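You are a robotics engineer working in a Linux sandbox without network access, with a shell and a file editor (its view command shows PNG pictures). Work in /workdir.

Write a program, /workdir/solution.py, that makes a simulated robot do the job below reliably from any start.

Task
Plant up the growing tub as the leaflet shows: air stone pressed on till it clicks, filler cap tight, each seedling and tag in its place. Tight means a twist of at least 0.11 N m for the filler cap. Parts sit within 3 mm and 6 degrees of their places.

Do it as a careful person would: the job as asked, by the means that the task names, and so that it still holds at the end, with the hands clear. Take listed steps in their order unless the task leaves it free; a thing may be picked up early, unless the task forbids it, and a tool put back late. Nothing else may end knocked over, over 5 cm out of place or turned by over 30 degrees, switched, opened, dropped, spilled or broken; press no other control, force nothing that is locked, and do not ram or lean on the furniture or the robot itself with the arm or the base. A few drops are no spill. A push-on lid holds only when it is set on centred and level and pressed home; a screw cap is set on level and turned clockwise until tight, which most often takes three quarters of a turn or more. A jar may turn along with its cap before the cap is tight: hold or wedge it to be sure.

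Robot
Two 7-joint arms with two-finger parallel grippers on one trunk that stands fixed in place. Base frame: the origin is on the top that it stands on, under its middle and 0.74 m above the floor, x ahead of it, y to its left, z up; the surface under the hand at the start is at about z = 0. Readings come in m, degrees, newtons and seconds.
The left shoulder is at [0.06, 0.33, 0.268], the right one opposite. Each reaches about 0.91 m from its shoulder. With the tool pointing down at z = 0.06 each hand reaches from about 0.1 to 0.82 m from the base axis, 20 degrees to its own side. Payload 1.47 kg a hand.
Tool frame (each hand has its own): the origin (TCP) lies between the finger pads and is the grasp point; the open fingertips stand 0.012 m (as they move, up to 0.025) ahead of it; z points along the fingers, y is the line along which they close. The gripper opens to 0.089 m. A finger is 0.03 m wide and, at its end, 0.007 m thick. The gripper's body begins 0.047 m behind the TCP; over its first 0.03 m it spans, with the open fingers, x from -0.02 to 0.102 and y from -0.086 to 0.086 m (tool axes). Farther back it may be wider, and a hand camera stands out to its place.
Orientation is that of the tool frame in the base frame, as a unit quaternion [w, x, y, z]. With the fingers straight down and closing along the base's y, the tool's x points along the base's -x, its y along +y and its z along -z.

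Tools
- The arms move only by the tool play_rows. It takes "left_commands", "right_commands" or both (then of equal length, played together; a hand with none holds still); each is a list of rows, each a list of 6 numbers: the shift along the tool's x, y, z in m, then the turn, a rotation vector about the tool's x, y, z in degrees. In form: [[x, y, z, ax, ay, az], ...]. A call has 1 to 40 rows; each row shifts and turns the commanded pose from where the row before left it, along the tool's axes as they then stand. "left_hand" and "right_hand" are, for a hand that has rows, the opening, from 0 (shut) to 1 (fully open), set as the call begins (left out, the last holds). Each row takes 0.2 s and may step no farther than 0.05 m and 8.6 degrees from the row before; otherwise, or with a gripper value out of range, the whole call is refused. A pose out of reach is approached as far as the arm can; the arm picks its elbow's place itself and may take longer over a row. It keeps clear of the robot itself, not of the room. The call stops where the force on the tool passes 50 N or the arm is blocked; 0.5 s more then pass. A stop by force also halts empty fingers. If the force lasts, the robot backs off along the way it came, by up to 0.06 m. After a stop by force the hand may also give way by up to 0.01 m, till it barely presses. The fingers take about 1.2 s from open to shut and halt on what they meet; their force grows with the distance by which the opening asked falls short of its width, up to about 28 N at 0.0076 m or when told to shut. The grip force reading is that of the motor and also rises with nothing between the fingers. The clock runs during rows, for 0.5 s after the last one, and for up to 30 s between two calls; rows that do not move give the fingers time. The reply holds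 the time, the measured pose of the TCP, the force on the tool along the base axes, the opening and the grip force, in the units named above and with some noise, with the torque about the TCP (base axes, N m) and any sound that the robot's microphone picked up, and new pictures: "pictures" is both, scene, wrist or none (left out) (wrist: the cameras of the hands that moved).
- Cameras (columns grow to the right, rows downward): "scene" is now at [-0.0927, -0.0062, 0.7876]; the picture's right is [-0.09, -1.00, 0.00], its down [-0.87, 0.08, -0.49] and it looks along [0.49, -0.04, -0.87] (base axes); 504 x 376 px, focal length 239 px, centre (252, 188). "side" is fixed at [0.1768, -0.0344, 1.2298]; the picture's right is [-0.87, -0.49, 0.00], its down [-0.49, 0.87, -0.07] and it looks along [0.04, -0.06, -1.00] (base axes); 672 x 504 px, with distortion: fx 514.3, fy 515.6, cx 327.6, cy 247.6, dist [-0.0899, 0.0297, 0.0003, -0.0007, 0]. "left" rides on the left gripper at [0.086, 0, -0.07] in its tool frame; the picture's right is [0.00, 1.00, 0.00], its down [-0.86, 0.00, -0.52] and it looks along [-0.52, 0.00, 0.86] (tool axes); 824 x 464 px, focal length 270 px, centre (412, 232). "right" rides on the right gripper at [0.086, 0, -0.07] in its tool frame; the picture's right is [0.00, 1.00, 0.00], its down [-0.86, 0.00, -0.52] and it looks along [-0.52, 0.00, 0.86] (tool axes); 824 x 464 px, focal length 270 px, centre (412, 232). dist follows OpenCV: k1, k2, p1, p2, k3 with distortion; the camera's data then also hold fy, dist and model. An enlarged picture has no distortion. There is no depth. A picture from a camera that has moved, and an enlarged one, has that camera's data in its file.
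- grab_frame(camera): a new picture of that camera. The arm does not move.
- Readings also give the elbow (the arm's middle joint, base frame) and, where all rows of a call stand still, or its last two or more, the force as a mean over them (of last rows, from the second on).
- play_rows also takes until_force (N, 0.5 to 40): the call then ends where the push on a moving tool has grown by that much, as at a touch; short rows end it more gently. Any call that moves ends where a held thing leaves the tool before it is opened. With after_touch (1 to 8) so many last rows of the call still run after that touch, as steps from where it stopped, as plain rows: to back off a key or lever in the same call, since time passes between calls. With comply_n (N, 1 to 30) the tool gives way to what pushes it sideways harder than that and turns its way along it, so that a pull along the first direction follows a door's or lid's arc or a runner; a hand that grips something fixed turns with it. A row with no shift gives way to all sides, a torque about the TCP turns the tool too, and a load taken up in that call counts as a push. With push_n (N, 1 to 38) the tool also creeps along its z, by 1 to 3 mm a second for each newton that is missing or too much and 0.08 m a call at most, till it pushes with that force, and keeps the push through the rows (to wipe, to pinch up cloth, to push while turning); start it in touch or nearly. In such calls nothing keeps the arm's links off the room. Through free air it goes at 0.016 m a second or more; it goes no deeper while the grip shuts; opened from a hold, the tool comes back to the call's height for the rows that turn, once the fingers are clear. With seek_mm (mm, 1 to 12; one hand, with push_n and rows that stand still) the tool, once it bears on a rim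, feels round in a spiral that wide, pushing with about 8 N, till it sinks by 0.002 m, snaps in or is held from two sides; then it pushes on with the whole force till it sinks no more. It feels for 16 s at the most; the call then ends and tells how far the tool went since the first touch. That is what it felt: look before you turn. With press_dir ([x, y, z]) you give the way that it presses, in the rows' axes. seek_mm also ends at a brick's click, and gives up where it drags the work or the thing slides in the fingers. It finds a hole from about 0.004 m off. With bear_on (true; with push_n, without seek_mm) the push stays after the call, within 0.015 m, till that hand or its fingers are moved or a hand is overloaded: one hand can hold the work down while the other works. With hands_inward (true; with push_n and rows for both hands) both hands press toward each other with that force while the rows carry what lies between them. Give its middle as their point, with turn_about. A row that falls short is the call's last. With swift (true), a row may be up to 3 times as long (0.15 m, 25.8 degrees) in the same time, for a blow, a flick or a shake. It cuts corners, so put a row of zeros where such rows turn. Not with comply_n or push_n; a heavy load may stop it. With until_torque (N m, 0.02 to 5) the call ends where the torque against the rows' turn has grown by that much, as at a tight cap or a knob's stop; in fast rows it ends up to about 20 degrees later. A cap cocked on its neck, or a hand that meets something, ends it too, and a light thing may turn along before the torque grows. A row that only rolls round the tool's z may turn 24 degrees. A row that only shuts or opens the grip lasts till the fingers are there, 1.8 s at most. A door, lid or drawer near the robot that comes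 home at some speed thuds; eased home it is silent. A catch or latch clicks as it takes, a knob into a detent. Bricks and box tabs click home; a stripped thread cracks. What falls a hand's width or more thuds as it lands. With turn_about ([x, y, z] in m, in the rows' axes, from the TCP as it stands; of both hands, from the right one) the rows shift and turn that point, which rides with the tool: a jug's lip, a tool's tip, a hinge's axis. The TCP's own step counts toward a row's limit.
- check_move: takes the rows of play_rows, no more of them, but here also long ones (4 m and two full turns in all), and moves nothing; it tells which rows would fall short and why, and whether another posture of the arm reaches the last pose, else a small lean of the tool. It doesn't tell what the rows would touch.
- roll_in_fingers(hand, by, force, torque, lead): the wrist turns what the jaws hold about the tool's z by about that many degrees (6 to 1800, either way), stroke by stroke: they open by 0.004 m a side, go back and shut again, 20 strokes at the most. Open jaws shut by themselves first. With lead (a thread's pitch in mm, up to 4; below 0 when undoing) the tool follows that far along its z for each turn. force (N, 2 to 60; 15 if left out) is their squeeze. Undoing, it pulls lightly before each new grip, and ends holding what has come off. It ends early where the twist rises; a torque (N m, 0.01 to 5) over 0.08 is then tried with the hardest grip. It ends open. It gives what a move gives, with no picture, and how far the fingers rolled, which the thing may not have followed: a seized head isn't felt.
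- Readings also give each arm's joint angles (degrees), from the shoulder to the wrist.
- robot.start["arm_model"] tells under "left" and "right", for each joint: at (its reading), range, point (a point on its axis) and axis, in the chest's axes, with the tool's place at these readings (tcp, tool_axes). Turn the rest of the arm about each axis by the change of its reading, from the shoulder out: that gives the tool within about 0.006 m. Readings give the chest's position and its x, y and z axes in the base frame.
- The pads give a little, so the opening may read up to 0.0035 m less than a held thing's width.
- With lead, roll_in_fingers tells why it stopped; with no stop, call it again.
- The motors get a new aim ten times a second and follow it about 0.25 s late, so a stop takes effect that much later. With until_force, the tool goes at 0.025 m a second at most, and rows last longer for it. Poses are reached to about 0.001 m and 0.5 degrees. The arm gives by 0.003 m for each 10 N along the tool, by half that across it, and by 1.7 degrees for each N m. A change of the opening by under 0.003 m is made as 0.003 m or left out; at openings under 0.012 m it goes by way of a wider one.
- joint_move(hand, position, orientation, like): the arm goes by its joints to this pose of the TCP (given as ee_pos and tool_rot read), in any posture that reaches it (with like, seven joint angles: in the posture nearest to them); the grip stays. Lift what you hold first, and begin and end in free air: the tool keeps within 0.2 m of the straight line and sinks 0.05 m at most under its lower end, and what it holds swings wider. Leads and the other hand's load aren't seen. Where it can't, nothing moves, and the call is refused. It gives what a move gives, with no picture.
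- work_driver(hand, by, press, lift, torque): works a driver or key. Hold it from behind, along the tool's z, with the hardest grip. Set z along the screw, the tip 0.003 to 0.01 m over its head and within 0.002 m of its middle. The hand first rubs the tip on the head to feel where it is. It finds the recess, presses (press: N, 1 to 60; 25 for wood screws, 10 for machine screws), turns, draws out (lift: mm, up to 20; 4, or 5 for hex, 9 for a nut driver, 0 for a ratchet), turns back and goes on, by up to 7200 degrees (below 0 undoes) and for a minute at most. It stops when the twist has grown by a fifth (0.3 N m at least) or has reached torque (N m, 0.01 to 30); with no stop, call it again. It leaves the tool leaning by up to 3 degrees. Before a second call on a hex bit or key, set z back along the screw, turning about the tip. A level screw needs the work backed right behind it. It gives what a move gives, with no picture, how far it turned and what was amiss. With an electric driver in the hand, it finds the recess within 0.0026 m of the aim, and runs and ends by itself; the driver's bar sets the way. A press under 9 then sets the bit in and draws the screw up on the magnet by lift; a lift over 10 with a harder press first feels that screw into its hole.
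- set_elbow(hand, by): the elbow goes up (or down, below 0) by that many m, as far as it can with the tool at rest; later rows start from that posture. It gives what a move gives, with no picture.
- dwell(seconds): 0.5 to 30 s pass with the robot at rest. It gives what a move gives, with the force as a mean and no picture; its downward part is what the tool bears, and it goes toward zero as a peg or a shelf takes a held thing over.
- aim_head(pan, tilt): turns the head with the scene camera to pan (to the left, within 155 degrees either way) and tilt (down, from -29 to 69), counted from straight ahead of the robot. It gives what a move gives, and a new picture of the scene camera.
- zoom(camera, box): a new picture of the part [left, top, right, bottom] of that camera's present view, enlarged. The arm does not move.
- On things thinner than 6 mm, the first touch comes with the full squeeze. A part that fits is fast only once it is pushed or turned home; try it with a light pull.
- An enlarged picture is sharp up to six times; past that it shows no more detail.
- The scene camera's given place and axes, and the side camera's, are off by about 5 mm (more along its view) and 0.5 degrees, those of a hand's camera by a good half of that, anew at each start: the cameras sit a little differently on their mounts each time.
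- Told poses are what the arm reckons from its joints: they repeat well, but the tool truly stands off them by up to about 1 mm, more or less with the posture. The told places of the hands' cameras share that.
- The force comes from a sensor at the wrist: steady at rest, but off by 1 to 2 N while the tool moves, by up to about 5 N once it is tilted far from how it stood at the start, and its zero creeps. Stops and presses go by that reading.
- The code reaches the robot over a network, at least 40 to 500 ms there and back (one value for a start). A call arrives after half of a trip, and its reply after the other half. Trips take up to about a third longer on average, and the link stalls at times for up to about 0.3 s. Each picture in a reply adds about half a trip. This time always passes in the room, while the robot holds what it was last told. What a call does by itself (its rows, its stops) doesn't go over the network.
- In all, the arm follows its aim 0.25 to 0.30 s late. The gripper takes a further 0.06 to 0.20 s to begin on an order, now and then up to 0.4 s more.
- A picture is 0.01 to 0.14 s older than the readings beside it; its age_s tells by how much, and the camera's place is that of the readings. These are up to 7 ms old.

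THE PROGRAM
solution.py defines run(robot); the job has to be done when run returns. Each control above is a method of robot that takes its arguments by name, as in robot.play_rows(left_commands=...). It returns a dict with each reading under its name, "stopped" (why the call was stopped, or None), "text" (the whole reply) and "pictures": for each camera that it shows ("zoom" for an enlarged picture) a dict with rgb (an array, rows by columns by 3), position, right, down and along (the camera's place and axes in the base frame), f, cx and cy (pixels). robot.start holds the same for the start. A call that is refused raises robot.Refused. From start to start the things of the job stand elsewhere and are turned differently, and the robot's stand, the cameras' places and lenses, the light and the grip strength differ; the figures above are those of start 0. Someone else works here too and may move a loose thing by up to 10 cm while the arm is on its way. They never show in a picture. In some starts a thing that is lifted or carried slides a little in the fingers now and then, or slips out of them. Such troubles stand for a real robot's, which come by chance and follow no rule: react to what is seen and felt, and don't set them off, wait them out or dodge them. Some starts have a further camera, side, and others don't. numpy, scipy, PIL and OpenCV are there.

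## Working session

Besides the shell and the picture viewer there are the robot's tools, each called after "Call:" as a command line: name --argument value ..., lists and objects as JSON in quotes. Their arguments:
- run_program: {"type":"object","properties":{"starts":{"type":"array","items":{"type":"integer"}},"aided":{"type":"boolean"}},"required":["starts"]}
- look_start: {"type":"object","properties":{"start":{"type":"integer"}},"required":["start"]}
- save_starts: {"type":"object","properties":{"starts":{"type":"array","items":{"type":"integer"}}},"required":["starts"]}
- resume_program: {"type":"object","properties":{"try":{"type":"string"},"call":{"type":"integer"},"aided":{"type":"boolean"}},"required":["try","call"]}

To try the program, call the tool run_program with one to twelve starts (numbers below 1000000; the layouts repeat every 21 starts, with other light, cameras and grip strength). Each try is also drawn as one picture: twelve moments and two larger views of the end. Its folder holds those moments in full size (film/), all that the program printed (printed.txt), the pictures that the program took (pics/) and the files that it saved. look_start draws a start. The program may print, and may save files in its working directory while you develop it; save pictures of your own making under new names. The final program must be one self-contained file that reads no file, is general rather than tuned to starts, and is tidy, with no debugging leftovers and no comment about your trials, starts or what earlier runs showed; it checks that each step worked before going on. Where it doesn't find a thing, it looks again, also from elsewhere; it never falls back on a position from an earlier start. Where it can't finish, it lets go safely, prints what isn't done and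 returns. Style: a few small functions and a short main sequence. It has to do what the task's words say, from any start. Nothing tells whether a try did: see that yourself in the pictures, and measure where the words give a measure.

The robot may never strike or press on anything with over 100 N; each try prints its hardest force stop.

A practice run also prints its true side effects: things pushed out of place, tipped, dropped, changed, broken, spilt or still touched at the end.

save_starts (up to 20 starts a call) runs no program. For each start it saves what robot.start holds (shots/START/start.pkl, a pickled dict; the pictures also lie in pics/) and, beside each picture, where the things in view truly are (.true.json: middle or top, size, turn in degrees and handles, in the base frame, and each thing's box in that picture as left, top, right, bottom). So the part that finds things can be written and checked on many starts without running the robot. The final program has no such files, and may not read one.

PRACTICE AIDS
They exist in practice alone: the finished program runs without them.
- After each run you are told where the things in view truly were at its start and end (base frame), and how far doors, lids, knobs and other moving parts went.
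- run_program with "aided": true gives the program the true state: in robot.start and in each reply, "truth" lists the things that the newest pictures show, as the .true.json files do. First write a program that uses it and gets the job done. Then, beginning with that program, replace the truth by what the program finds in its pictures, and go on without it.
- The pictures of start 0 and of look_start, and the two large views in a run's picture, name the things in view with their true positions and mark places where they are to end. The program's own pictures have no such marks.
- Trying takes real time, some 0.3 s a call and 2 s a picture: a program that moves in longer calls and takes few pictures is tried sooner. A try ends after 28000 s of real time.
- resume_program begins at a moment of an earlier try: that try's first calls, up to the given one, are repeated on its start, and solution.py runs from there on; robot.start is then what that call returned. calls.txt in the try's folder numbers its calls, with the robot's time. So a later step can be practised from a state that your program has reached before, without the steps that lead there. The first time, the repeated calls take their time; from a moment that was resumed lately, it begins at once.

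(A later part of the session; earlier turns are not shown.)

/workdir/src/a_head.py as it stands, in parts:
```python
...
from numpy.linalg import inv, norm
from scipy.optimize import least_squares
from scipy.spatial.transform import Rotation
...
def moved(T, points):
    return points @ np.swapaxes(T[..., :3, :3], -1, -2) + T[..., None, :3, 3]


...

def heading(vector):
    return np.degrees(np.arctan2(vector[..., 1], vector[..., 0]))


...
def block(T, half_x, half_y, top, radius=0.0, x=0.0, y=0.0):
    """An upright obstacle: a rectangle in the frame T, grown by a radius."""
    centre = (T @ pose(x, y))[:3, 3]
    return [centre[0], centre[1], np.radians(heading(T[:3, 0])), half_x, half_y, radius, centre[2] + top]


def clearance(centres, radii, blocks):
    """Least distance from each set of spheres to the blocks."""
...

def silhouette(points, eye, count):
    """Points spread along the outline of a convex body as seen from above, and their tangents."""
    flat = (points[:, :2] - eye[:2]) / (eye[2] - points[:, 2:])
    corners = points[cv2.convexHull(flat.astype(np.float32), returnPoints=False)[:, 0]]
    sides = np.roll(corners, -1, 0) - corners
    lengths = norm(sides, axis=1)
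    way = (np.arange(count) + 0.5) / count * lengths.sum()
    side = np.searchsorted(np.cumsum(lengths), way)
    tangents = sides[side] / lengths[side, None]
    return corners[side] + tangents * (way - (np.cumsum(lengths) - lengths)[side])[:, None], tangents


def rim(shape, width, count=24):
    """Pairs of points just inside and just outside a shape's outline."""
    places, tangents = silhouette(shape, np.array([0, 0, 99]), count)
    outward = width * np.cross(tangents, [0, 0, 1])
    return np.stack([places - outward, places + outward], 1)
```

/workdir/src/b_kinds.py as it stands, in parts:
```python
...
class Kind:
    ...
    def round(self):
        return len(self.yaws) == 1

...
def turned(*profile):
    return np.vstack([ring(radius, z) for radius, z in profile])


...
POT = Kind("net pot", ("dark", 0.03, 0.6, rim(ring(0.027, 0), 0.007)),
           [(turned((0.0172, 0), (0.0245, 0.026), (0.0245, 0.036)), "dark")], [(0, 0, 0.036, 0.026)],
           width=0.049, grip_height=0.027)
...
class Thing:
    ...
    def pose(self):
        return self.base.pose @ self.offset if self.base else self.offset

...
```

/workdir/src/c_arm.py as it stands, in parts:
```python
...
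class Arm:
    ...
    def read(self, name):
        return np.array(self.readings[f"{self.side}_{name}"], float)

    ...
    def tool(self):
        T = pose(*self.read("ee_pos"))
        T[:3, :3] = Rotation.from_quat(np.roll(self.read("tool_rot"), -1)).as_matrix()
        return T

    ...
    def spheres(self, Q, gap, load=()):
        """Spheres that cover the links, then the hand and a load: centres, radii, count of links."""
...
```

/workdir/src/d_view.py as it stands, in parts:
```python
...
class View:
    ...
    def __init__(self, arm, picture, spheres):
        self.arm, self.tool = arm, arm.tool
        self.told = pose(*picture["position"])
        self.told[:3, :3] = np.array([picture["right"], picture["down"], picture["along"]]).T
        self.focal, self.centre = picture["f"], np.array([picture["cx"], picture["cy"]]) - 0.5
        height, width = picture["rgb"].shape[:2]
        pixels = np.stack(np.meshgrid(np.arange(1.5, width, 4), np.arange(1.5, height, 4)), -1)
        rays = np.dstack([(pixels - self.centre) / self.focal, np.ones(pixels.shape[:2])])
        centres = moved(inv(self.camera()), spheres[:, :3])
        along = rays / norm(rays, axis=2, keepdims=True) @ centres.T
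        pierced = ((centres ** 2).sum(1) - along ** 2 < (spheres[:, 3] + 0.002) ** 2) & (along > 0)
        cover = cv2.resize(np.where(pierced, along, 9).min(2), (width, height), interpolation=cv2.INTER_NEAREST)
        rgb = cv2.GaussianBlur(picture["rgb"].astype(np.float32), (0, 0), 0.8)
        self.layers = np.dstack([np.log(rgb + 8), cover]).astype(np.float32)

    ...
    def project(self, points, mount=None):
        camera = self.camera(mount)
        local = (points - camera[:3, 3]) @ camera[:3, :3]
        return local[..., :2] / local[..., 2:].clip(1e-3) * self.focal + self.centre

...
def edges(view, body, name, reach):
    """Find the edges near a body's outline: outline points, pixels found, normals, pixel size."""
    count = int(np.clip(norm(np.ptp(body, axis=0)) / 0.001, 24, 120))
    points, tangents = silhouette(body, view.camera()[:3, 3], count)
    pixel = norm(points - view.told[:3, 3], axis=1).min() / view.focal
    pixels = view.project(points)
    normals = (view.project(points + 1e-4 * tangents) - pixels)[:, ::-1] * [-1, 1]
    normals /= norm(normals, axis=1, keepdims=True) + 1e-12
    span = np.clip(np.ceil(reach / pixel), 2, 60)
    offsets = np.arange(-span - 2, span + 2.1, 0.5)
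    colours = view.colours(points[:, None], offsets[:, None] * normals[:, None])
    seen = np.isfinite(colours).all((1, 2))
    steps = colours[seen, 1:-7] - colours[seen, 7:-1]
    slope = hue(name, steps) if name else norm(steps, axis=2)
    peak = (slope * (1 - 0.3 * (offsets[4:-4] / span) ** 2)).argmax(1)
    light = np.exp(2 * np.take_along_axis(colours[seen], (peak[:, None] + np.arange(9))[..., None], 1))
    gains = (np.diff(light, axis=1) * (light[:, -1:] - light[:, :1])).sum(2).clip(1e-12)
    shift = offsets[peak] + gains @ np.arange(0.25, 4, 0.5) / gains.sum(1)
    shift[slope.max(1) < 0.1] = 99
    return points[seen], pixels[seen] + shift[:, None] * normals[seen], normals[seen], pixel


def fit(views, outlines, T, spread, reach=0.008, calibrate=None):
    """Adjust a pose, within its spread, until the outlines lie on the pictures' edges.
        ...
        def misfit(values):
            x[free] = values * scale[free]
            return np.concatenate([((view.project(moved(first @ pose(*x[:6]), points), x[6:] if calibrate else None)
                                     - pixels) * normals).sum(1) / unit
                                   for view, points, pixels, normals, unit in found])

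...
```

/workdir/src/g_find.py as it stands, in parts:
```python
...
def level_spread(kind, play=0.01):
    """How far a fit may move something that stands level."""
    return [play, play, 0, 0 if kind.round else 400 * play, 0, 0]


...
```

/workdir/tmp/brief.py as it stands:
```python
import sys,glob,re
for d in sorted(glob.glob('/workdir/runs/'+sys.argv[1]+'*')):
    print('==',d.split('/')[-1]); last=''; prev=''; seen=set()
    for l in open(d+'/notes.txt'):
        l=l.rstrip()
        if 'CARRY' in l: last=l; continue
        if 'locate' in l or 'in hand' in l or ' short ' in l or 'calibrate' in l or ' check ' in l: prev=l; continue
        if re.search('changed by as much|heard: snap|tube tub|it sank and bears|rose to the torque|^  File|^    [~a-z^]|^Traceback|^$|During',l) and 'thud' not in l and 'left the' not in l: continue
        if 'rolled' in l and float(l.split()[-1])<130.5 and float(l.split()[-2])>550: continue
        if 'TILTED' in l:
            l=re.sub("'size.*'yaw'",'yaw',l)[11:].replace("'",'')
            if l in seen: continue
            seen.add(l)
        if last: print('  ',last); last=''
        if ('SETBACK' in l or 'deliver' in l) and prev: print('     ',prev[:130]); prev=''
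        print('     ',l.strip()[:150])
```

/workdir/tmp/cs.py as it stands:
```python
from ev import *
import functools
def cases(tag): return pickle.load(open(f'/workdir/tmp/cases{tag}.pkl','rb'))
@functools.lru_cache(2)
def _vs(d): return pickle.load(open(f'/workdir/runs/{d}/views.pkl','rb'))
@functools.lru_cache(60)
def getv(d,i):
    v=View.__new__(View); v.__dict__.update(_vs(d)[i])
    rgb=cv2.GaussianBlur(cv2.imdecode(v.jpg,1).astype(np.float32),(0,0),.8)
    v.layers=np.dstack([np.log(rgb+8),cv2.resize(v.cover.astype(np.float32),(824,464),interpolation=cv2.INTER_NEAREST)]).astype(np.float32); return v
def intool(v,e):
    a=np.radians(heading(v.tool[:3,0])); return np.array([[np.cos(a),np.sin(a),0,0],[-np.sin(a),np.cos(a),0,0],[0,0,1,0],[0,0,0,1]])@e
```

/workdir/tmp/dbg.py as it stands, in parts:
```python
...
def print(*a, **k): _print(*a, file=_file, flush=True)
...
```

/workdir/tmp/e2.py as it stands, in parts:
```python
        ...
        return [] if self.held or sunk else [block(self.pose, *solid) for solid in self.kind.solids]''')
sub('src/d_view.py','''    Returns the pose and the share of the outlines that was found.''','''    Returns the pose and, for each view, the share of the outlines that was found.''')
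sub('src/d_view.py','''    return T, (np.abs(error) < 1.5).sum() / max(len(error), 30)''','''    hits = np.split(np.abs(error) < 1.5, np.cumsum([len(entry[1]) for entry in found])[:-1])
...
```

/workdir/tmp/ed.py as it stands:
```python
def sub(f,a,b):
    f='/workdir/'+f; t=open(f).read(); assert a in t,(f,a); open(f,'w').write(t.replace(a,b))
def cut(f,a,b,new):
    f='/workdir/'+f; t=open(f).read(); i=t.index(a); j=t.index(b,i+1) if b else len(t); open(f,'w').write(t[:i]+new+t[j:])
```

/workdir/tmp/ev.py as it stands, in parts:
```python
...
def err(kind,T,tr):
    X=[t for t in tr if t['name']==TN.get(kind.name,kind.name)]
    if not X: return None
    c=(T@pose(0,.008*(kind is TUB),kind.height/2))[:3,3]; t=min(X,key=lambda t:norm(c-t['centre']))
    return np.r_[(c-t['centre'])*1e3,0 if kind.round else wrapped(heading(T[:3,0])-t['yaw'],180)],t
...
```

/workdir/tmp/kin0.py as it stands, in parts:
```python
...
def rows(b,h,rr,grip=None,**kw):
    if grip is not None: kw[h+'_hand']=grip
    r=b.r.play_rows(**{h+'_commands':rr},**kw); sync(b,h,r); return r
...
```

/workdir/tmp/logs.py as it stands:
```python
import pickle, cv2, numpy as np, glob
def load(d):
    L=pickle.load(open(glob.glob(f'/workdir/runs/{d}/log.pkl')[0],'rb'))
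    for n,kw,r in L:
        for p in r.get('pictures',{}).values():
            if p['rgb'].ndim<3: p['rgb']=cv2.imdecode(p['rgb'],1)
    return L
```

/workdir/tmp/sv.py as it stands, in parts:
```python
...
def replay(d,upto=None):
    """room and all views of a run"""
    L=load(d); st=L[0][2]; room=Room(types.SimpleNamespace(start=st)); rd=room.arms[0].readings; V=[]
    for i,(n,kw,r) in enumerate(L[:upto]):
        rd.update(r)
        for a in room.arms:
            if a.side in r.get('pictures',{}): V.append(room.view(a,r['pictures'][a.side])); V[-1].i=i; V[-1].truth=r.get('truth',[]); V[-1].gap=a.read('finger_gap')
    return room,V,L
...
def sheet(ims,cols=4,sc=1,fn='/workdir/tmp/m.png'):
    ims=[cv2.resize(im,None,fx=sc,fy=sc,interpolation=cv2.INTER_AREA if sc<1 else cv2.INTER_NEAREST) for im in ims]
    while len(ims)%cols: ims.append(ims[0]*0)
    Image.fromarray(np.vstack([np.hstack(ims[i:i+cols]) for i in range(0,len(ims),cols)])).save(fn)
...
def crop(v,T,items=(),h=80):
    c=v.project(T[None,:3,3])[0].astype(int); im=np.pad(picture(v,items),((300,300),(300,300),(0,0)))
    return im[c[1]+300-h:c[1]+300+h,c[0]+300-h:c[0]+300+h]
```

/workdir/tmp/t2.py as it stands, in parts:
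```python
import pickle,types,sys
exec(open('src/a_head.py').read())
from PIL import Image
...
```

```bash
cd /workdir/tmp && cat > p4.py <<'E'
from cs import *
C=[c for c in cases('021') if c[3]=='net pot' and c[2]=='locate']
pairs=[(a,b) for a,b in zip(C,C[1:]) if a[0]==b[0] and b[1]-a[1]==3]
models={}
for r in (.025,.0255,.026,.0265):
  for hu in ('dark',None):
    models[f'collar {r} {hu}']=[(turned((r,.026),(r,.036)),hu)]
for r in (.0255,.026):
    models[f'hull {r}']=[(turned((.0175,0),(r,.026),(r,.036)),'dark')]
R=collections.defaultdict(list)
for a,b in pairs:
    vs=[getv(a[0],a[1]),getv(b[0],b[1])]
    for m,o in models.items():
        T1,s1=fit(vs[:1],o,a[4],level_spread(POT),.01); T2,s2=fit(vs,o,T1,level_spread(POT),.01)
        e1,e2=err(POT,T1,vs[0].truth),err(POT,T2,vs[1].truth)
        if e1 and e2 and norm(e2[0])<20 and norm(e1[0])<20: R[m].append(np.r_[intool(vs[1],e1[0])[:2],intool(vs[1],e2[0])[:2],s1*10,s2*10])
for m in R:
    A=np.array(R[m]); print(m,len(A),'mean',A[:,:4].mean(0),'sd',A[:,:4].std(0),'max',np.abs(A[:,:4]).max(0),'share mean',A[:,4:].mean(0),'min',A[:,4:].min(0))
E
time python3 p4.py
```

```text
collar 0.025 dark 62 mean [ 1.9  0.1  1.7 -0.1] sd [2.2 1.4 2.5 0.8] max [6.8 5.4 6.9 1.8] share mean [8.2 7.9 4.3] min [5.6 0.9 1.8]
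collar 0.025 None 62 mean [ 1.8  0.1  1.7 -0.1] sd [2.4 1.6 2.6 0.8] max [ 6.8  5.3 12.9  2.1] share mean [8.3 8.1 5.1] min [5.9 6.1 2.1]
collar 0.0255 dark 62 mean [ 1.4  0.   1.  -0.1] sd [2.3 1.3 2.5 0.7] max [7.4 5.3 7.4 1.2] share mean [8.9 8.9 5.1] min [6.1 6.7 2.1]
collar 0.0255 None 62 mean [ 1.3 -0.1  1.2 -0.1] sd [2.5 1.4 2.8 0.7] max [ 7.3  5.3 13.1  1.3] share mean [8.8 8.8 5.6] min [5.3 6.4 2.8]
collar 0.026 dark 62 mean [ 1.2 -0.2  0.7 -0.2] sd [2.5 1.2 2.9 0.8] max [8.  5.2 7.6 2.1] share mean [9.  9.1 7.2] min [5.  5.8 1.9]
collar 0.026 None 62 mean [ 1.1 -0.2  0.8 -0.1] sd [2.7 1.3 3.1 0.9] max [ 7.9  5.2 11.8  3.1] share mean [9.  9.1 7.7] min [5.3 3.6 2.3]
collar 0.0265 dark 62 mean [ 1.5  0.3  0.8 -0.1] sd [3.  2.  3.1 1. ] max [8.4 5.1 8.4 2.6] share mean [8.4 9.3 7.2] min [4.5 6.4 1.9]
collar 0.0265 None 62 mean [ 1.4 -0.2  0.9 -0.1] sd [3.1 1.7 4.2 1.1] max [ 8.3  5.2 14.6  3.3] share mean [8.9 9.2 7.7] min [5.2 4.6 2.3]
hull 0.0255 62 mean [ 1.4  0.1  0.2 -0.1] sd [2.4 1.1 2.6 0.8] max [7.4 5.2 8.1 3.2] share mean [8.9 8.3 6.6] min [5.9 4.  1.2]
hull 0.026 62 mean [ 1.3 -0.1  0.1 -0. ] sd [2.6 1.2 2.8 0.9] max [7.8 5.2 8.5 2.8] share mean [9.1 8.7 8. ] min [5.2 2.5 2.3]
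real	0m35.345s
user	0m34.863s
sys	0m0.516s
```

```bash
cd /workdir/tmp && cat > p5.py <<'E'
from cs import *
C=[c for c in cases('021') if c[3]=='net pot' and c[2]=='locate']
pairs=[(a,b) for a,b in zip(C,C[1:]) if a[0]==b[0] and b[1]-a[1]==3]
o=[(turned((.0175,0),(.026,.026),(.026,.036)),'dark')]; ims=[]; rows=[]
for a,b in pairs:
    vs=[getv(a[0],a[1]),getv(b[0],b[1])]
    T1,s1=fit(vs[:1],o,a[4],level_spread(POT),.01); T2,s2=fit(vs,o,T1,level_spread(POT),.01)
    e1,e2=err(POT,T1,vs[0].truth),err(POT,T2,vs[1].truth)
    if not e2 or norm(e2[0])>20: continue
    rows.append((abs(intool(vs[1],e2[0])[0]),a[0][-2:],a[1],round(np.degrees(np.arcsin((vs[1].tool[2,0])))),intool(vs[1],e1[0])[:2],intool(vs[1],e2[0])[:2],s2*10,e2[1]['size'],e2[1]['foot_top_z'],vs,T2,e2[1]))
for r in rows[::2]: print(*r[1:9])
for r in sorted(rows,key=lambda r:-r[0])[:12:2]:
    vs,T2,t=r[9:]; print('W',*r[1:7])
    for v,h in zip(vs,(35,90)):
        c=crop(v,T2@pose(z=.018),[(o,pose(*(np.array(t['centre'])-[0,0,.018])))],h); c=(255*(c/255)**.6).astype(np.uint8); ims.append(cv2.resize(c,(330,330),interpolation=cv2.INTER_CUBIC))
sheet(ims)
E
time python3 p5.py
```

```text
21 192 0 [0.4 0.1] [-0.8  0.2] [8.4 9. ] [0.052, 0.049, 0.036] [0.0, 0.036]
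21 235 0 [-4.6 -2.3] [-0.7  0.1] [10.   9.8] [0.052, 0.049, 0.036] [0.0, 0.036]
21 280 0 [-0.2  0.5] [-1.2  0.7] [ 8.5 10. ] [0.052, 0.049, 0.036] [0.0, 0.036]
22 162 -36 [7.8 0.2] [8.5 1.6] [6.6 4.1] [0.052, 0.049, 0.036] [0.0, 0.036]
22 211 0 [ 0.9 -0.5] [-0.5  0.1] [8.9 9.3] [0.052, 0.049, 0.036] [0.0, 0.036]
22 261 0 [ 1.9 -0.8] [ 0.  -0.4] [ 8.1 10. ] [0.052, 0.049, 0.036] [0.0, 0.036]
22 311 0 [ 1.2 -1. ] [-0.3 -0.6] [ 8.1 10. ] [0.052, 0.049, 0.036] [0.0, 0.036]
22 367 0 [ 0.9 -0.9] [-0.5 -0.5] [ 7.8 10. ] [0.052, 0.049, 0.036] [0.0, 0.036]
22 423 0 [ 1.  -0.8] [-0.4 -0.7] [ 8.3 10. ] [0.052, 0.049, 0.036] [0.0, 0.036]
23 183 -24 [-0.3  0.9] [-0.9  1.1] [10.   4.4] [0.052, 0.049, 0.036] [0.0, 0.036]
23 255 0 [ 0.9 -0.1] [-0.3  0.2] [9.1 8.8] [0.052, 0.049, 0.036] [0.0, 0.036]
23 306 -24 [-0.5  1.1] [-1.   1.1] [10.   3.6] [0.052, 0.049, 0.036] [0.0, 0.036]
23 362 -24 [-0.5  1. ] [-0.9  1.1] [10.   2.6] [0.052, 0.049, 0.036] [0.0, 0.036]
24 190 12 [-0.4 -0.3] [-1.4 -0.6] [9.1 8.3] [0.052, 0.049, 0.036] [0.0, 0.036]
24 234 0 [1.  1.5] [-1.7 -0.8] [ 5.9 10. ] [0.052, 0.049, 0.036] [0.0, 0.036]
24 283 0 [ 0.9 -0.8] [-0.7 -0.7] [9.1 9.9] [0.052, 0.049, 0.036] [0.0, 0.036]
25 178 -42 [ 4.3 -5.2] [-2.2 -0.6] [8.9 6.9] [0.052, 0.049, 0.036] [0.0, 0.036]
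26 140 -24 [-1.9  0.2] [-2.1  0.1] [10.   8.9] [0.052, 0.049, 0.036] [0.0, 0.036]
26 230 -12 [-0.8  0.5] [-1.6  0.2] [9.8 9.1] [0.052, 0.049, 0.036] [0.0, 0.036]
26 272 0 [1.  1.2] [-0.5  0.9] [10. 10.] [0.052, 0.049, 0.036] [0.0, 0.036]
27 202 0 [ 0.8 -0.2] [-0.  -0.5] [8.5 8.8] [0.052, 0.049, 0.036] [0.0, 0.036]
27 244 -42 [7.  0.1] [-1.4 -0.5] [10.   5.6] [0.052, 0.049, 0.036] [0.0, 0.036]
27 287 0 [-1.   0.3] [-1.4 -0.2] [10.  9.] [0.052, 0.049, 0.036] [0.0, 0.036]
28 191 12 [ 0.  -0.2] [-0.4 -0.6] [9.6 9.8] [0.052, 0.049, 0.036] [0.0, 0.036]
28 245 0 [5.9 0.1] [-0.4 -0.2] [10. 10.] [0.052, 0.049, 0.036] [0.0, 0.036]
28 287 0 [0.7 0.3] [-0.5 -0.5] [ 9.1 10. ] [0.052, 0.049, 0.036] [0.0, 0.036]
30 183 0 [ 0.4 -0.8] [-0.1 -1.1] [10.   8.8] [0.052, 0.049, 0.036] [0.0, 0.036]
30 233 -36 [7.  0.7] [ 6.4 -2.6] [6.6 2.5] [0.052, 0.049, 0.036] [0.0, 0.036]
30 289 -36 [6.8 0.7] [ 7.  -2.8] [5.2 2.3] [0.052, 0.049, 0.036] [0.0, 0.036]
32 140 0 [-0.2  0.7] [-0.7  0.1] [10. 10.] [0.052, 0.049, 0.036] [0.0, 0.036]
32 182 0 [ 0.6 -0. ] [-0.  -0.5] [ 9.9 10. ] [0.052, 0.049, 0.036] [0.0, 0.036]
W 22 162 -36 [7.8 0.2] [8.5 1.6] [6.6 4.1]
W 30 261 -36 [7.1 1. ] [8.1 1.5] [6.7 3.2]
W 30 205 -36 [6.7 1. ] [7.8 1.7] [5.6 3.5]
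W 30 233 -36 [7.  0.7] [ 6.4 -2.6] [6.6 2.5]
W 25 229 -42 [ 4.4 -5.2] [-2.4 -0.5] [5.  6.9]
W 26 140 -24 [-1.9  0.2] [-2.1  0.1] [10.   8.9]
real	0m5.987s
user	0m5.439s
sys	0m0.734s
```

View /workdir/tmp/m.png

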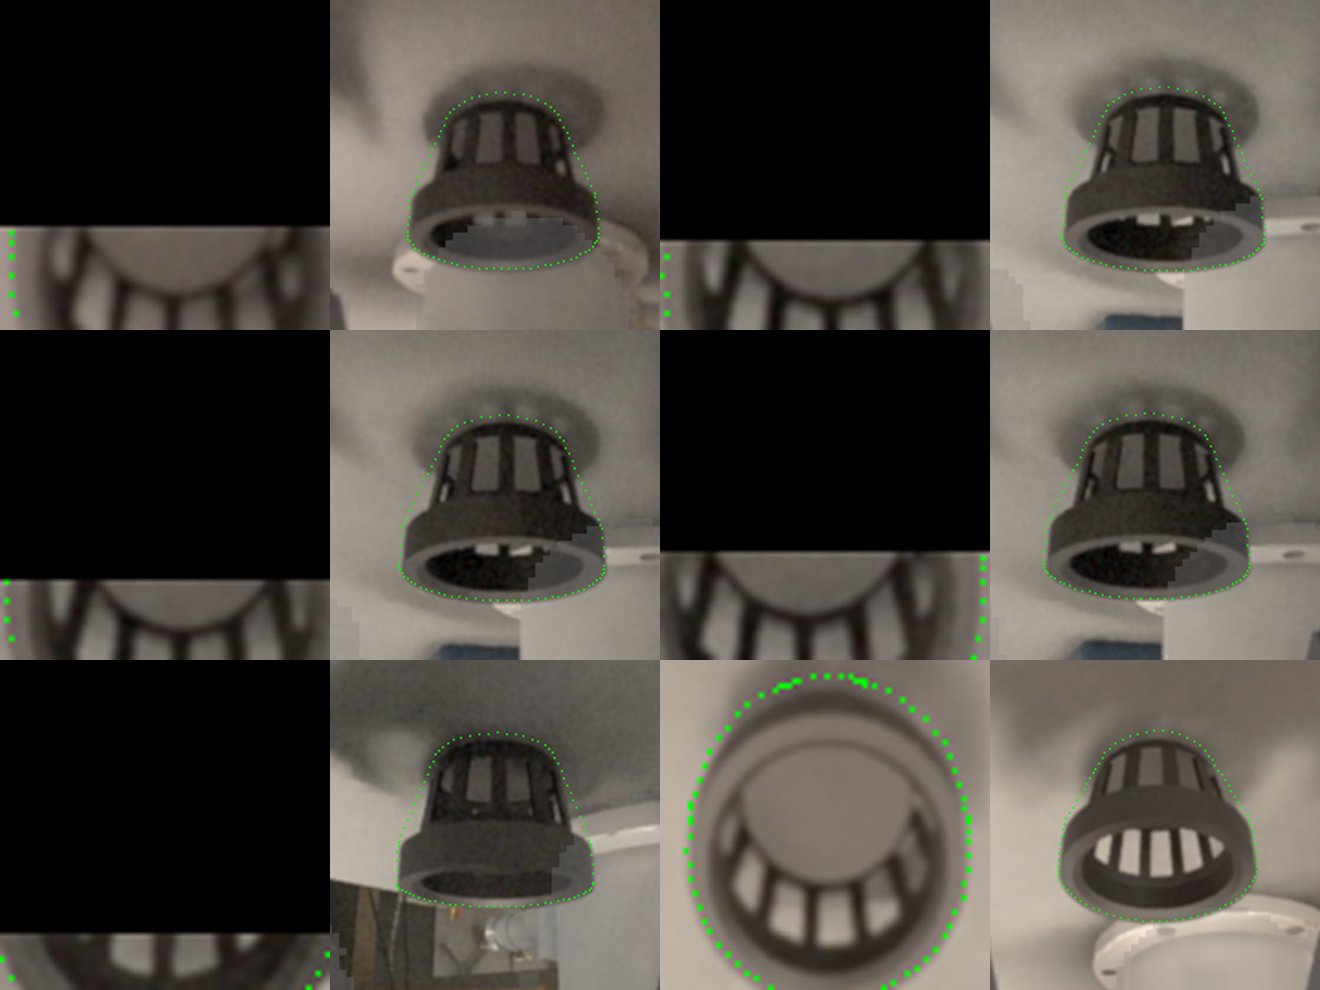

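```bash
cd /workdir && python3 tmp/slides.py 021 | cut -c1-170 | head -90
```

```text
021_start21 21 carries
   carry 1 [78] play_rows air stone dt=4.6 z=0.251 d=[ -0.8   0.1 214.8] tilt 0 [0.124, 0.019, 0.015] ng left the tool; th
   carry 3 [142] play_rows tub lid dt=33.2 z=0.117 d=[-0.9 -0.4 -2.6] tilt 0  
   carry 5 [177] play_rows filler cap dt=4.4 z=0.250 d=[ 0.6 -0.4 -3.6] tilt 0  
   carry 18 [461] play_rows control tag dt=3.7 z=0.250 d=[ -0.2  -0.  165.6] tilt 0 [0.455, -0.336, 0.046] ng left the tool; th
   carry 19 [493] joint_move control tag dt=5.9 z=0.255 d=[  5.2  38.1 216.2] tilt 90 [0.453, -0.244, 0.001] ng left the tool; th
021_start22 7 carries
   carry 1 [86] play_rows air stone dt=25.2 z=0.053 d=[-0.7 -0.3 -2.6] tilt 1  
   carry 2 [111] play_rows tub lid dt=41.3 z=0.115 d=[-1.2  0.1 -4.2] tilt 0  
021_start23 8 carries
   carry 2 [111] play_rows tub lid dt=34.7 z=0.117 d=[-0.8  0.6 -2.5] tilt 0  
021_start24 16 carries
   carry 2 [103] joint_move tub lid dt=6.6 z=0.251 d=[0.3 1.  3.9] tilt 0  
   carry 2 [110] play_rows tub lid dt=34.5 z=0.119 d=[-0.3 -0.  -4.2] tilt 0  
021_start25 4 carries
   carry 2 [109] play_rows tub lid dt=35.9 z=0.114 d=[-2.1  0.5 -5.4] tilt 0  
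021_start26 16 carries
   carry 2 [111] play_rows tub lid dt=28.6 z=0.117 d=[ 0.6  0.4 -2.3] tilt 0  
021_start27 19 carries
   carry 3 [131] play_rows tub lid dt=31.3 z=0.117 d=[-0.6 -0.  -3.1] tilt 0  
021_start28 16 carries
   carry 3 [160] play_rows tub lid dt=35.1 z=0.115 d=[-2.1 -1.  -4.6] tilt 0  
   carry 5 [200] joint_move net pot dt=6.7 z=0.249 d=[-34.7   1.9 193.4] tilt 2 [0.216, -0.493, 0.018] ng left the tool; th
   carry 6 [239] play_rows net pot dt=33.9 z=0.115 d=[ 3.6  0.2 -0. ] tilt 1  
   carry 15 [420] play_rows experiment tag dt=1.6 z=0.115 d=[-0.7  0.7 29.9] tilt 0  ng left the tool; th
   carry 16 [461] play_rows experiment tag dt=18.3 z=0.199 d=[-1.6 -0.5 -1.2] tilt 14  d from two sides; th
   carry 16 [475] joint_move experiment tag dt=39.5 z=0.250 d=[ 0.2 -0.3 -0.2] tilt 6  
   carry 16 [485] joint_move experiment tag dt=70.8 z=0.430 d=[-0.2  0.2 -0.7] tilt 14  
   carry 16 [496] joint_move experiment tag dt=86.2 z=0.251 d=[ 0.3 -0.2  0.3] tilt 5  
   carry 16 [506] joint_move experiment tag dt=117.8 z=0.430 d=[-0.1 -0.7  3.5] tilt 15  
021_start29 3 carries
   carry 3 [131] play_rows tub lid dt=36.4 z=0.116 d=[-0.1  0.2 -3.5] tilt 0  
021_start30 6 carries
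   carry 3 [131] play_rows tub lid dt=32.4 z=0.116 d=[-0.7  0.4 -3.2] tilt 0  
021_start31 2 carries
   carry 1 [85] play_rows air stone dt=21.4 z=0.053 d=[-1.9  0.  -2.5] tilt 1  
   carry 2 [111] play_rows tub lid dt=35.3 z=0.114 d=[-2.5 -0.  -5.3] tilt 0  
   carry 2 [115] joint_move tub lid dt=43.1 z=0.430 d=[-0.5  0.  -0.6] tilt 20  
   carry 2 [126] joint_move tub lid dt=55.4 z=0.369 d=[-0.   0.2 -0.3] tilt 0  
021_start32 15 carries
   carry 2 [111] play_rows tub lid dt=29.4 z=0.117 d=[ 0.2  0.4 -2.8] tilt 0  
```

```bash
cd /workdir && python3 tmp/brief.py 021_start21 | cut -c1-190 | head -50;  python3 tmp/brief.py 021_start28 | cut -c1-190 | head -40
```

```text
== 021_start21
   [67] CARRY air stone left 0.0 13.37
      [78] t=164.7 play_rows the held thing left the tool; the commanded p ['heard: thud']
      [73] locate air stone d=[ 0. -0.  0.] 0.0/0.0 ERR=[0.1 0.1 0. ] tilt 0 [1. 1.]
      deliver: something slipped out of the left hand
      SETBACK the air stone is not in the fingers
   [451] CARRY white tag right 0.0 13.42
      [461] t=1021.0 play_rows the held thing left the tool; the commanded p ['heard: thud']
      [456] locate tag holder d=[0.3 1.2 0. ] -0.0/0.0 [0.9083 0.98  ]
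      deliver: something slipped out of the right hand
      SETBACK the white tag is not in the fingers
   [482] CARRY white tag right 0.0 13.42
      [493] t=1067.0 joint_move the held thing left the tool; the commanded p ['heard: thud']
      [487] locate white tag d=[-1.2 -0.9  0. ] 0.3/0.0 ERR=[-3.3 -5.7 -0. ] tilt 0 yaw -6.5 [0.7027 0.5811]
      deliver: something slipped out of the right hand
      SETBACK the white tag is not in the fingers
      name: control tag, centre: [0.453, -0.244, 0.001], yaw: -61.0, tilt: 90, foot_top_z: [0.0, 0.002]}
   [514] CARRY white tag right 0.0 13.39
      [519] locate white tag d=[-0.4 -0.   0. ] 1.2/0.0 ERR=[-0.3 49.5 -0. ] tilt 3 yaw -9.4 [0.6757 0.5   ]
      SETBACK the white tag is not in the fingers
   [545] CARRY white tag right 0.0 13.45
      [550] locate white tag d=[3.2 3.9 0. ] 2.1/0.0 ERR=[ 3.2 51.6 -0. ] tilt 3 yaw -2.4 [0.4324 0.5135]
      SETBACK the white tag is not in the fingers
   [576] CARRY white tag right 0.0 13.39
      [578] locate white tag d=[-2.2 15.3  0. ] 0.7/0.0 ERR=[ 1. 67. -0.] tilt 3 yaw -1.8 [0.2568]
      SETBACK the white tag is not where it was
      ~~~~^^^^^
      <run_path>.Setback: the white tag is not in its place
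== 021_start28
   [88] CARRY air stone left 0.0 11.26
      [94] locate air stone d=[-0.  0.  0.] -0.0/0.0 ERR=[-54.5  21.2   0. ] tilt 0 [1. 0.]
      SETBACK the air stone is not where it was
   [188] CARRY net pot right 12.0 10.17
      [200] t=479.3 joint_move the held thing left the tool; the commanded p ['heard: thud']
      [194] locate net pot d=[-0.   0.4  0. ] 0.0/0.0 ERR=[-1.6  1.3  0. ] tilt 0 [0.9615 0.7564]
      deliver: something slipped out of the right hand
      SETBACK the net pot is not in the fingers
   [411] CARRY orange tag right 0.0 13.8
      [420] t=897.1 play_rows the held thing left the tool; the commanded p []
      [416] locate tag holder d=[-0.5 -0.1  0. ] 0.0/0.0 [1.     0.9655]
      deliver: something slipped out of the right hand
      SETBACK the orange tag is not in the fingers
   [443] CARRY orange tag right 0.0 13.8
      [461] short orange tag d=[-1.9 -7.8 38.3] -0.1/8.7
      deliver: the orange tag does not go down into its place
      [469] t=976.6 joint_move None ['heard: thud']
      [471] t=979.0 joint_move None ['heard: thud, thud, thud, thud']
      [482] short orange tag d=[ 1.3  0.1 14.7] -1.4/0.6
      deliver: the orange tag does not go down into its place
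      [503] short orange tag d=[ 0.2  0.9 14.6] -1.1/0.6
      deliver: the orange tag does not go down into its place
      SETBACK the orange tag can't be set down
      [517] t=1077.0 play_rows None ['heard: thud']
      name: control tag, centre: [0.45, -0.667, 0.193], yaw: -84.0, tilt: 25, foot_top_z: [0.156, 0.23]}
      name: control tag, centre: [0.445, -0.623, 0.057], yaw: -86.0, tilt: 14, foot_top_z: [0.021, 0.094]}
      name: control tag, centre: [0.443, -0.624, 0.181], yaw: -85.0, tilt: 21, foot_top_z: [0.144, 0.218]}
      name: control tag, centre: [0.295, -0.222, 0.193], yaw: 84.0, tilt: 24, foot_top_z: [0.156, 0.23]}
      name: control tag, centre: [0.292, -0.268, 0.18], yaw: 84.0, tilt: 25, foot_top_z: [0.143, 0.217]}
      name: experiment tag, centre: [0.301, -0.17, 0.213], yaw: 85.0, tilt: 6, foot_top_z: [0.177, 0.248]}
      name: control tag, centre: [0.3, -0.221, 0.215], yaw: 88.0, tilt: 12, foot_top_z: [0.179, 0.25]}
      name: control tag, centre: [0.297, -0.269, 0.215], yaw: 87.0, tilt: 12, foot_top_z: [0.179, 0.251]}
      name: control tag, centre: [0.305, -0.208, 0.189], yaw: 88.0, tilt: 16, foot_top_z: [0.153, 0.226]}
      name: control tag, centre: [0.302, -0.26, 0.199], yaw: 86.0, tilt: 10, foot_top_z: [0.165, 0.233]}
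      name: control tag, centre: [0.304, -0.203, 0.18], yaw: 90.0, tilt: 41, foot_top_z: [0.145, 0.216]}
      name: green basil seedling, centre: [0.293, -0.227, 0.107], yaw: -83.0, tilt: 21, foot_top_z: [0.063, 0.152]}
      name: control tag, centre: [0.302, -0.244, 0.205], yaw: 90.0, tilt: 42, foot_top_z: [0.17, 0.24]}
      name: control tag, centre: [0.272, -0.591, 0.363], yaw: -50.0, tilt: 39, foot_top_z: [0.327, 0.399]}
      name: control tag, centre: [0.245, -0.559, 0.34], yaw: -50.0, tilt: 39, foot_top_z: [0.304, 0.375]}
```

```bash
cd /workdir && python3 tmp/brief.py 021_start29 | cut -c1-330 | head -14;  python3 tmp/brief.py 021_start25 | cut -c1-330 | head -14; cat > tmp/q1.py <<'E'
from logs import *
import pickle
np.set_printoptions(precision=3,suppress=True,linewidth=200)
for d in ('021_start29','021_start25'):
    L=pickle.load(open(f'/workdir/runs/{d}/log.pkl','rb')); n=0
    for i,(nm,kw,r) in enumerate(L):
        if r.get('stopped') and 'would meet' in r['text']:
            print(d,i,nm,r['text'].split('\n')[0][:100],r['stopped'],r['right_ee_pos'],r['right_joint angles'],r['right_elbow'],r['left_ee_pos'],r['left_elbow'],r['left_joint angles']); n+=1
            if n>1: break
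E
cd tmp; python3 q1.py; grep -h REFUSED ../runs/021_*/notes.txt | cut -c1-400 | sort | uniq -c
```

```text
== 021_start29
   [135] CARRY filler cap right -12.0 10.06
           [140] t=311.7 play_rows None ['right hand out of reach, approached as far as the arm can: row 5 (row 5: the arm would meet th
      SETBACK something is in the way above the filler cap
   [163] CARRY filler cap right -12.0 9.97
           [167] t=352.6 play_rows None ['right hand out of reach, approached as far as the arm can: row 5 (row 5: the arm would meet th
      SETBACK something is in the way above the filler cap
   [190] CARRY filler cap right -12.0 9.97
           [194] t=396.8 play_rows None ['right hand out of reach, approached as far as the arm can: row 5 (row 5: the arm would meet th
      SETBACK something is in the way above the filler cap
   [217] CARRY filler cap right -12.0 9.97
           [221] t=436.7 play_rows None ['right hand out of reach, approached as far as the arm can: row 5 (row 5: the arm would meet th
      SETBACK something is in the way above the filler cap
   [244] CARRY filler cap right -12.0 9.97
== 021_start25
   [157] CARRY net pot right -42.0 6.16
      REFUSED joint_move it found no way there; nothing moved [33.24523152360982, -41.608997137986954, 22.231818302413682, 148.09394337719215, 15.6030475958
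      [157] check net pot d=[-2.1  2.2  0. ] 0.0/0.0 ERR=[-1.7  2.8  0. ] tilt 0 [0.8116] [ 1.    -0.001  0.001]
      SETBACK the right arm refused a move: it found no way there; nothing moved
   [176] CARRY net pot right -42.0 6.16
      [181] locate net pot d=[-0.2  0.1  0. ] 0.0/0.0 ERR=[4.  2.8 0. ] tilt 0 [0.85   0.1795]
      SETBACK the net pot is not where it was
   [202] CARRY net pot right -42.0 6.16
           [206] t=478.5 play_rows None ["right hand out of reach, approached as far as the arm can: row 17 (row 17: the arm would meet 
      SETBACK something is in the way above the net pot
   [227] CARRY net pot right -42.0 6.16
      [232] locate net pot d=[-0.4  0.5  0. ] 0.0/0.0 ERR=[4.2 3.3 0. ] tilt 0 [0.7778 0.3077]
      SETBACK the net pot is not where it was
      1    REFUSED joint_move it found no way there; nothing moved [33.24523152360982, -41.608997137986954, 22.231818302413682, 148.09394337719215, 15.603047595850356, 113.94741505173798, 0.41142311250352465]
```

```bash
cd /workdir/tmp && cat > q1.py <<'E'
from sv import *
np.set_printoptions(precision=3,suppress=True,linewidth=200)
for d,I in (('021_start29',(140,)),('021_start25',(206,))):
    room,V,L=replay(d,I[0]+1)
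    for i in I:
        nm,kw,r=L[i]
        print(d,i,[l for l in r['text'].split('\n') if 'would meet' in l],r['right_ee_pos'],r['right_joint angles'],r['right_elbow'],r['left_ee_pos'],r['left_elbow'],r['left_joint angles'])
        a=room.arms[1]; print(a.tool, a.foot[:3,3], room.arms[0].foot[:3,3])
        c,rad,n=a.spheres(a.read('joint angles')[None],.07)
        for nm,b in (('own',block(a.foot,0,0,.34,.056)),('other',block(room.arms[0].foot,0,0,.25,.052)),('otherfoot',block(room.arms[0].foot,0,0,.015,.066)),('ownfoot',block(a.foot,0,0,.015,.066))):
            dd=[clearance(c[:,j:j+1],rad[j:j+1],[b])[0] for j in range(len(rad))]; j=int(np.argmin(dd[n:]))+n; print(nm,j-n,round(dd[j],4),'links',np.array(dd[:n]))
        o=room.arms[0]; c2,r2,_=o.spheres(o.read('joint angles')[None],.089); D=norm(c[0][:,None]-c2[0],axis=-1)-rad[:,None]-r2; print('between',D.min(),np.unravel_index(D.argmin(),D.shape))
        D=norm(c[0][:6,None]-c[0][9:],axis=-1)-rad[:6,None]-rad[9:]; print('self',D.min(),np.unravel_index(D.argmin(),D.shape))
E
python3 q1.py
```

```text
021_start29 140 ['right hand out of reach, approached as far as the arm can: row 5 (row 5: the arm would meet the other arm; short by 0.009 m and 0.0 degrees)'] [0.208, 0.2688, 0.2091] [74.4, 27.5, -2.8, 84.2, 14.0, 66.3, 96.3] [0.1122, -0.1559, 0.5042] [0.3045, 0.621, 0.4297] [-0.0151, 0.2449, 0.543] [-48.8, -32.6, -0.8, 120.0, -0.5, 72.8, 0.3]
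[[ 0.849 -0.498 -0.177  0.208]
 [-0.487 -0.867  0.103  0.269]
 [-0.204 -0.001 -0.979  0.209]
 [ 0.     0.     0.     1.   ]] [ 0.06 -0.33  0.  ] [0.06 0.33 0.  ]
own 8 0.4712 links [-0.128 -0.079 -0.013  0.059  0.14   0.145  0.178  0.22   0.267  0.317  0.369  0.425  0.505  0.499]
other 0 0.0883 links [0.536 0.509 0.491 0.482 0.49  0.443 0.394 0.347 0.303 0.263 0.228 0.203 0.203 0.159]
otherfoot 0 0.1936 links [0.574 0.573 0.581 0.597 0.628 0.584 0.544 0.507 0.474 0.444 0.42  0.402 0.407 0.358]
ownfoot 8 0.5222 links [0.181 0.246 0.311 0.377 0.454 0.44  0.448 0.462 0.483 0.508 0.538 0.575 0.64  0.612]
between 0.06932698533250846 (np.int64(23), np.int64(0))
self 0.11014198920977647 (np.int64(5), np.int64(0))
021_start25 206 ["right hand out of reach, approached as far as the arm can: row 17 (row 17: the arm would meet the robot's body; short by 0.01 m and 0.0 degrees)"] [0.0752, -0.2184, 0.0943] [31.4, -24.2, 31.2, 164.8, 19.8, 79.9, -0.4] [-0.0221, -0.348, 0.554] [0.3047, 0.621, 0.4298] [-0.0161, 0.2428, 0.5431] [-49.0, -32.9, -0.5, 120.3, -0.6, 72.5, 0.7]
[[ 0.526  0.706 -0.473  0.075]
 [ 0.525 -0.708 -0.473 -0.218]
 [-0.669  0.    -0.743  0.094]
 [ 0.     0.     0.     1.   ]] [ 0.06 -0.33  0.  ] [0.06 0.33 0.  ]
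own 0 0.0158 links [-0.128 -0.077 -0.01   0.061  0.141  0.153  0.114  0.077  0.043  0.031  0.051  0.093  0.154  0.122]
other 19 0.3844 links [0.536 0.558 0.587 0.622 0.671 0.638 0.589 0.541 0.495 0.451 0.411 0.376 0.346 0.361]
otherfoot 21 0.3935 links [0.574 0.617 0.665 0.716 0.779 0.757 0.704 0.653 0.602 0.552 0.504 0.46  0.413 0.407]
ownfoot 2 0.0609 links [0.181 0.248 0.315 0.382 0.459 0.477 0.439 0.402 0.364 0.331 0.303 0.285 0.277 0.227]
between 0.3027872310306059 (np.int64(12), np.int64(2))
self 0.028786778390396714 (np.int64(1), np.int64(0))
```

View /workdir/runs/021_start29/film.png

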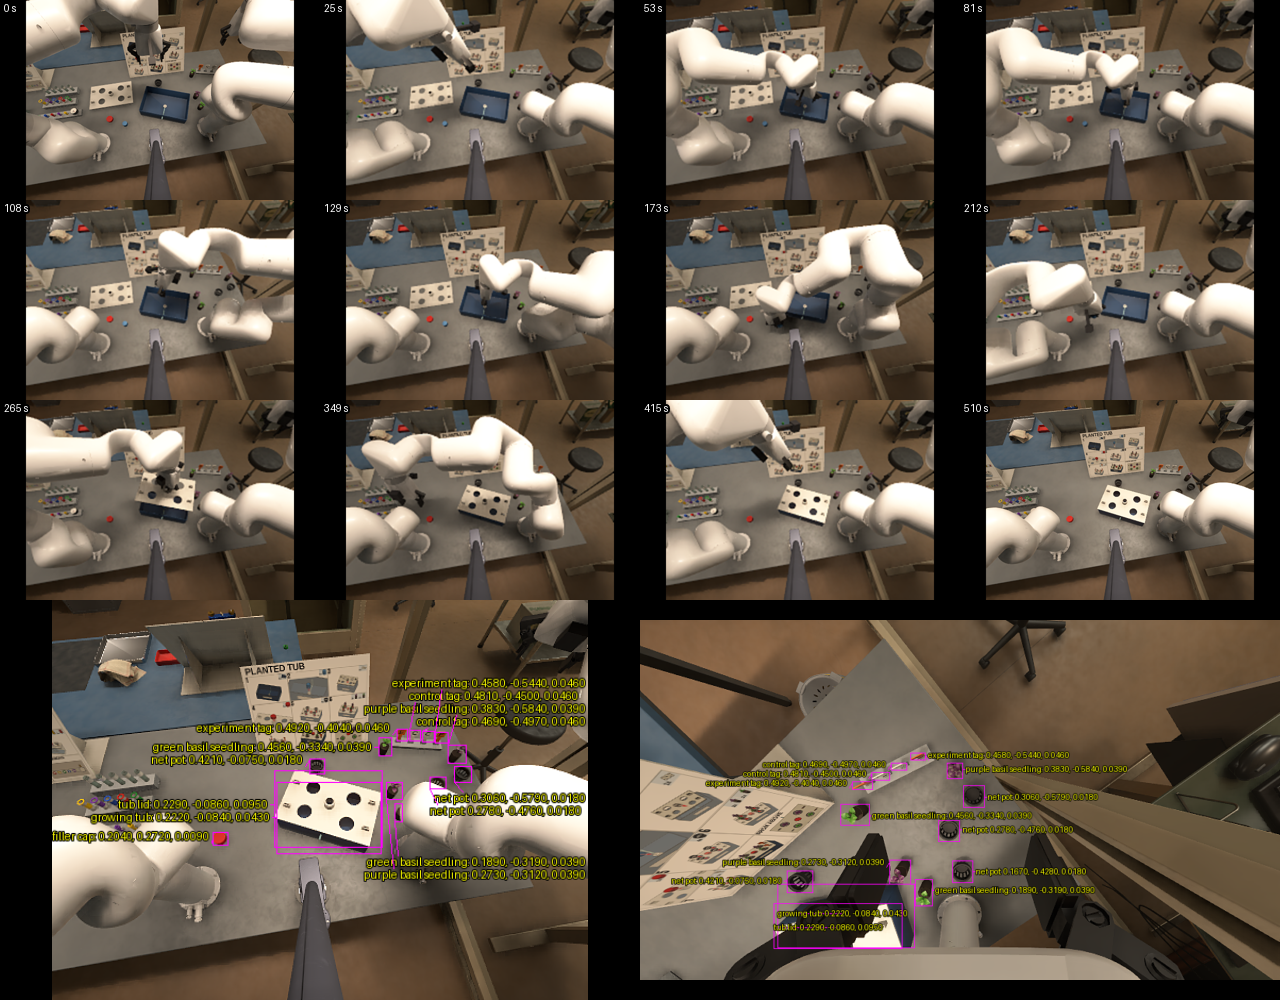

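```bash
cd /workdir && cp -r src /workdir/tmp/src021 && cat > tmp/e3.py <<'E'
from ed import *
cut('src/a_head.py','def silhouette(','def rim(','''def silhouette(body, eye, count):
    """Points spread along the outline that an eye sees of a body of convex pieces, and their tangents."""
    pieces = body.reshape(-1, *body.shape[-2:])
    back = unit(unit(eye - pieces).mean((0, 1)))
    across = null_space([back])[:, 0]

    def flat(points):
        return (points - eye) @ np.c_[across, np.cross(back, across)] / ((eye - points) @ back)[:, None]

    hulls = [piece[cv2.convexHull(np.float32(flat(piece)), returnPoints=False)[:, 0]] for piece in pieces]
    corners, sides = np.vstack(hulls), np.vstack([np.roll(hull, -1, 0) - hull for hull in hulls])
    ends = np.cumsum(norm(sides, axis=1))
    way = (np.arange(count) + 0.5) / count * ends[-1]
    side = np.searchsorted(ends, way)
    tangents = unit(sides[side])
    points = corners[side] + sides[side] - tangents * (ends[side] - way)[:, None]
    bare = np.ones(count, bool)
    for hull in hulls:
        inward = unit(np.cross(hull - eye, hull - np.roll(hull, -1, 0)))
        bare &= ((points - eye) @ inward.T).min(1) < 1e-4
    return points[bare], tangents[bare]


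''')
sub('src/a_head.py','''def heading(''','''def unit(vectors):
    return vectors / norm(vectors, axis=-1, keepdims=True).clip(1e-12)


def heading(''')
sub('src/a_head.py','from scipy.optimize','from scipy.linalg import null_space\nfrom scipy.optimize')
sub('src/d_view.py','''    count = int(np.clip(norm(np.ptp(body, axis=0)) / 0.001, 24, 120))''','''    count = int(np.clip(norm(np.ptp(body.reshape(-1, 3), axis=0)) / 0.0007, 24, 120))''')
sub('src/d_view.py','''    normals = (view.project(points + 1e-4 * tangents) - pixels)[:, ::-1] * [-1, 1]
    normals /= norm(normals, axis=1, keepdims=True) + 1e-12
''','''    normals = unit(view.project(points + 1e-4 * tangents) - pixels)[:, ::-1] * [-1, 1]
''')
sub('src/d_view.py','''pixels) * normals).sum(1) / unit
                                   for view, points, pixels, normals, unit in found])''','''pixels) * normals).sum(1) / noise
                                   for view, points, pixels, normals, noise in found])''')
sub('src/d_view.py','rays / norm(rays, axis=2, keepdims=True) @','unit(rays) @')
E
cd tmp && python3 e3.py && cat > p6.py <<'E'
from cs import *
def ev_loc(name,models,near_only=True):
    C=[c for c in cases('021') if c[3].endswith(name)]
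    L=[c for c in C if c[2]=='locate']; pairs=[(a,b) for a,b in zip(L,L[1:]) if a[0]==b[0] and b[1]-a[1]==3]
    H=[c for c in C if c[2]=='in hand']
    R=collections.defaultdict(list); S=collections.defaultdict(list)
    for a,b in pairs:
        v=getv(b[0],b[1]); k=K[a[3]]
        for m,o in models.items():
            T2,s2=fit([v],o,a[4],level_spread(k),.01); e2=err(k,T2,v.truth)
            if e2 and norm(e2[0])<20: R[m].append(np.r_[intool(v,e2[0])[:2],s2*10,np.degrees(np.arcsin((v.tool[2,0])))])
    for c in H:
        v=getv(c[0],c[1]); k=K[c[3]]; g=inv(c[4])@v.tool
        for m,o in models.items():
            T2,sh=fit([v],[(moved(inv(g),b),None) for b,nm in o],v.tool,[.002,.001,.002,0,0,0],.006); e=err(k,T2@inv(g),v.truth)
            if e and norm(e[0])<20: S[m].append(np.r_[intool(v,e[0])[:3],sh*10])
    for m in R:
        A=np.array(R[m]); B=np.array(S[m]); print(m,'| loc',len(A),'mean',A[:,:2].mean(0),'sd',A[:,:2].std(0),'max',np.abs(A[:,:2]).max(0),'sh',A[:,2].mean().round(1),A[:,2].min().round(1),'| hand',len(B),B[:,:3].mean(0),'sd',B[:,:3].std(0),'max',np.abs(B[:,:3]).max(0),'sh',B[:,3].mean().round(1),B[:,3].min().round(1))
if __name__=='__main__':
  M={}
  for rb in (.015,.016):
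    for rc in (.0257,.0262):
      for rt in (.020,.021):
        M[f'{rb} {rt} {rc}']=[(np.array([turned((rb,0),(rt,.026)),turned((rc,.026),(rc,.036))]),'dark')]
  ev_loc('net pot',M)
E
time python3 p6.py
```

```text
0.015 0.02 0.0257 | loc 62 mean [-0.8 -0.1] sd [1.5 0.6] max [11.1  1.4] sh 7.2 4.0 | hand 82 [-1.4 -0.2 -0.5] sd [1.6 0.7 1.3] max [6.5 1.8 4.3] sh 7.3 4.7
0.015 0.021 0.0257 | loc 62 mean [-0.7 -0.1] sd [0.7 0.6] max [2.3 1.4] sh 7.2 4.2 | hand 82 [-1.1 -0.1 -0.2] sd [1.5 0.6 1.2] max [4.5 1.7 4. ] sh 7.3 4.3
0.015 0.02 0.0262 | loc 62 mean [-1.3 -0.1] sd [1.6 0.6] max [11.8  1.5] sh 7.7 3.7 | hand 82 [-2.4 -0.  -1.5] sd [1.8 0.8 1.4] max [6.6 2.4 4.7] sh 7.1 4.6
0.015 0.021 0.0262 | loc 62 mean [-1.3 -0.1] sd [1.6 0.6] max [11.8  1.6] sh 7.8 3.8 | hand 82 [-2.  -0.1 -1.2] sd [2.  0.8 1.5] max [6.3 1.9 4.5] sh 7.1 5.2
0.016 0.02 0.0257 | loc 62 mean [-0.7 -0.1] sd [0.7 0.6] max [2.4 1.4] sh 7.9 5.3 | hand 82 [-1.2 -0.2 -0.1] sd [1.5 0.6 1. ] max [7.5 1.7 4.4] sh 7.4 6.0
0.016 0.021 0.0257 | loc 62 mean [-0.9 -0.1] sd [1.5 0.6] max [11.   1.4] sh 7.8 3.8 | hand 82 [-1.2 -0.2 -0.1] sd [1.2 0.6 1. ] max [5.2 1.4 4.2] sh 7.5 5.7
0.016 0.02 0.0262 | loc 62 mean [-1.2 -0.2] sd [1.6 0.6] max [11.9  1.4] sh 8.3 3.3 | hand 82 [-2.1 -0.2 -1. ] sd [1.6 0.7 1.1] max [7.7 1.7 4. ] sh 7.2 5.5
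0.016 0.021 0.0262 | loc 62 mean [-1.2 -0.2] sd [1.6 0.6] max [12.1  1.4] sh 8.3 3.8 | hand 82 [-2.1 -0.1 -1. ] sd [1.5 0.6 1.2] max [5.9 1.7 4.3] sh 7.2 5.9
real	0m43.360s
user	0m42.830s
sys	0m0.564s
```

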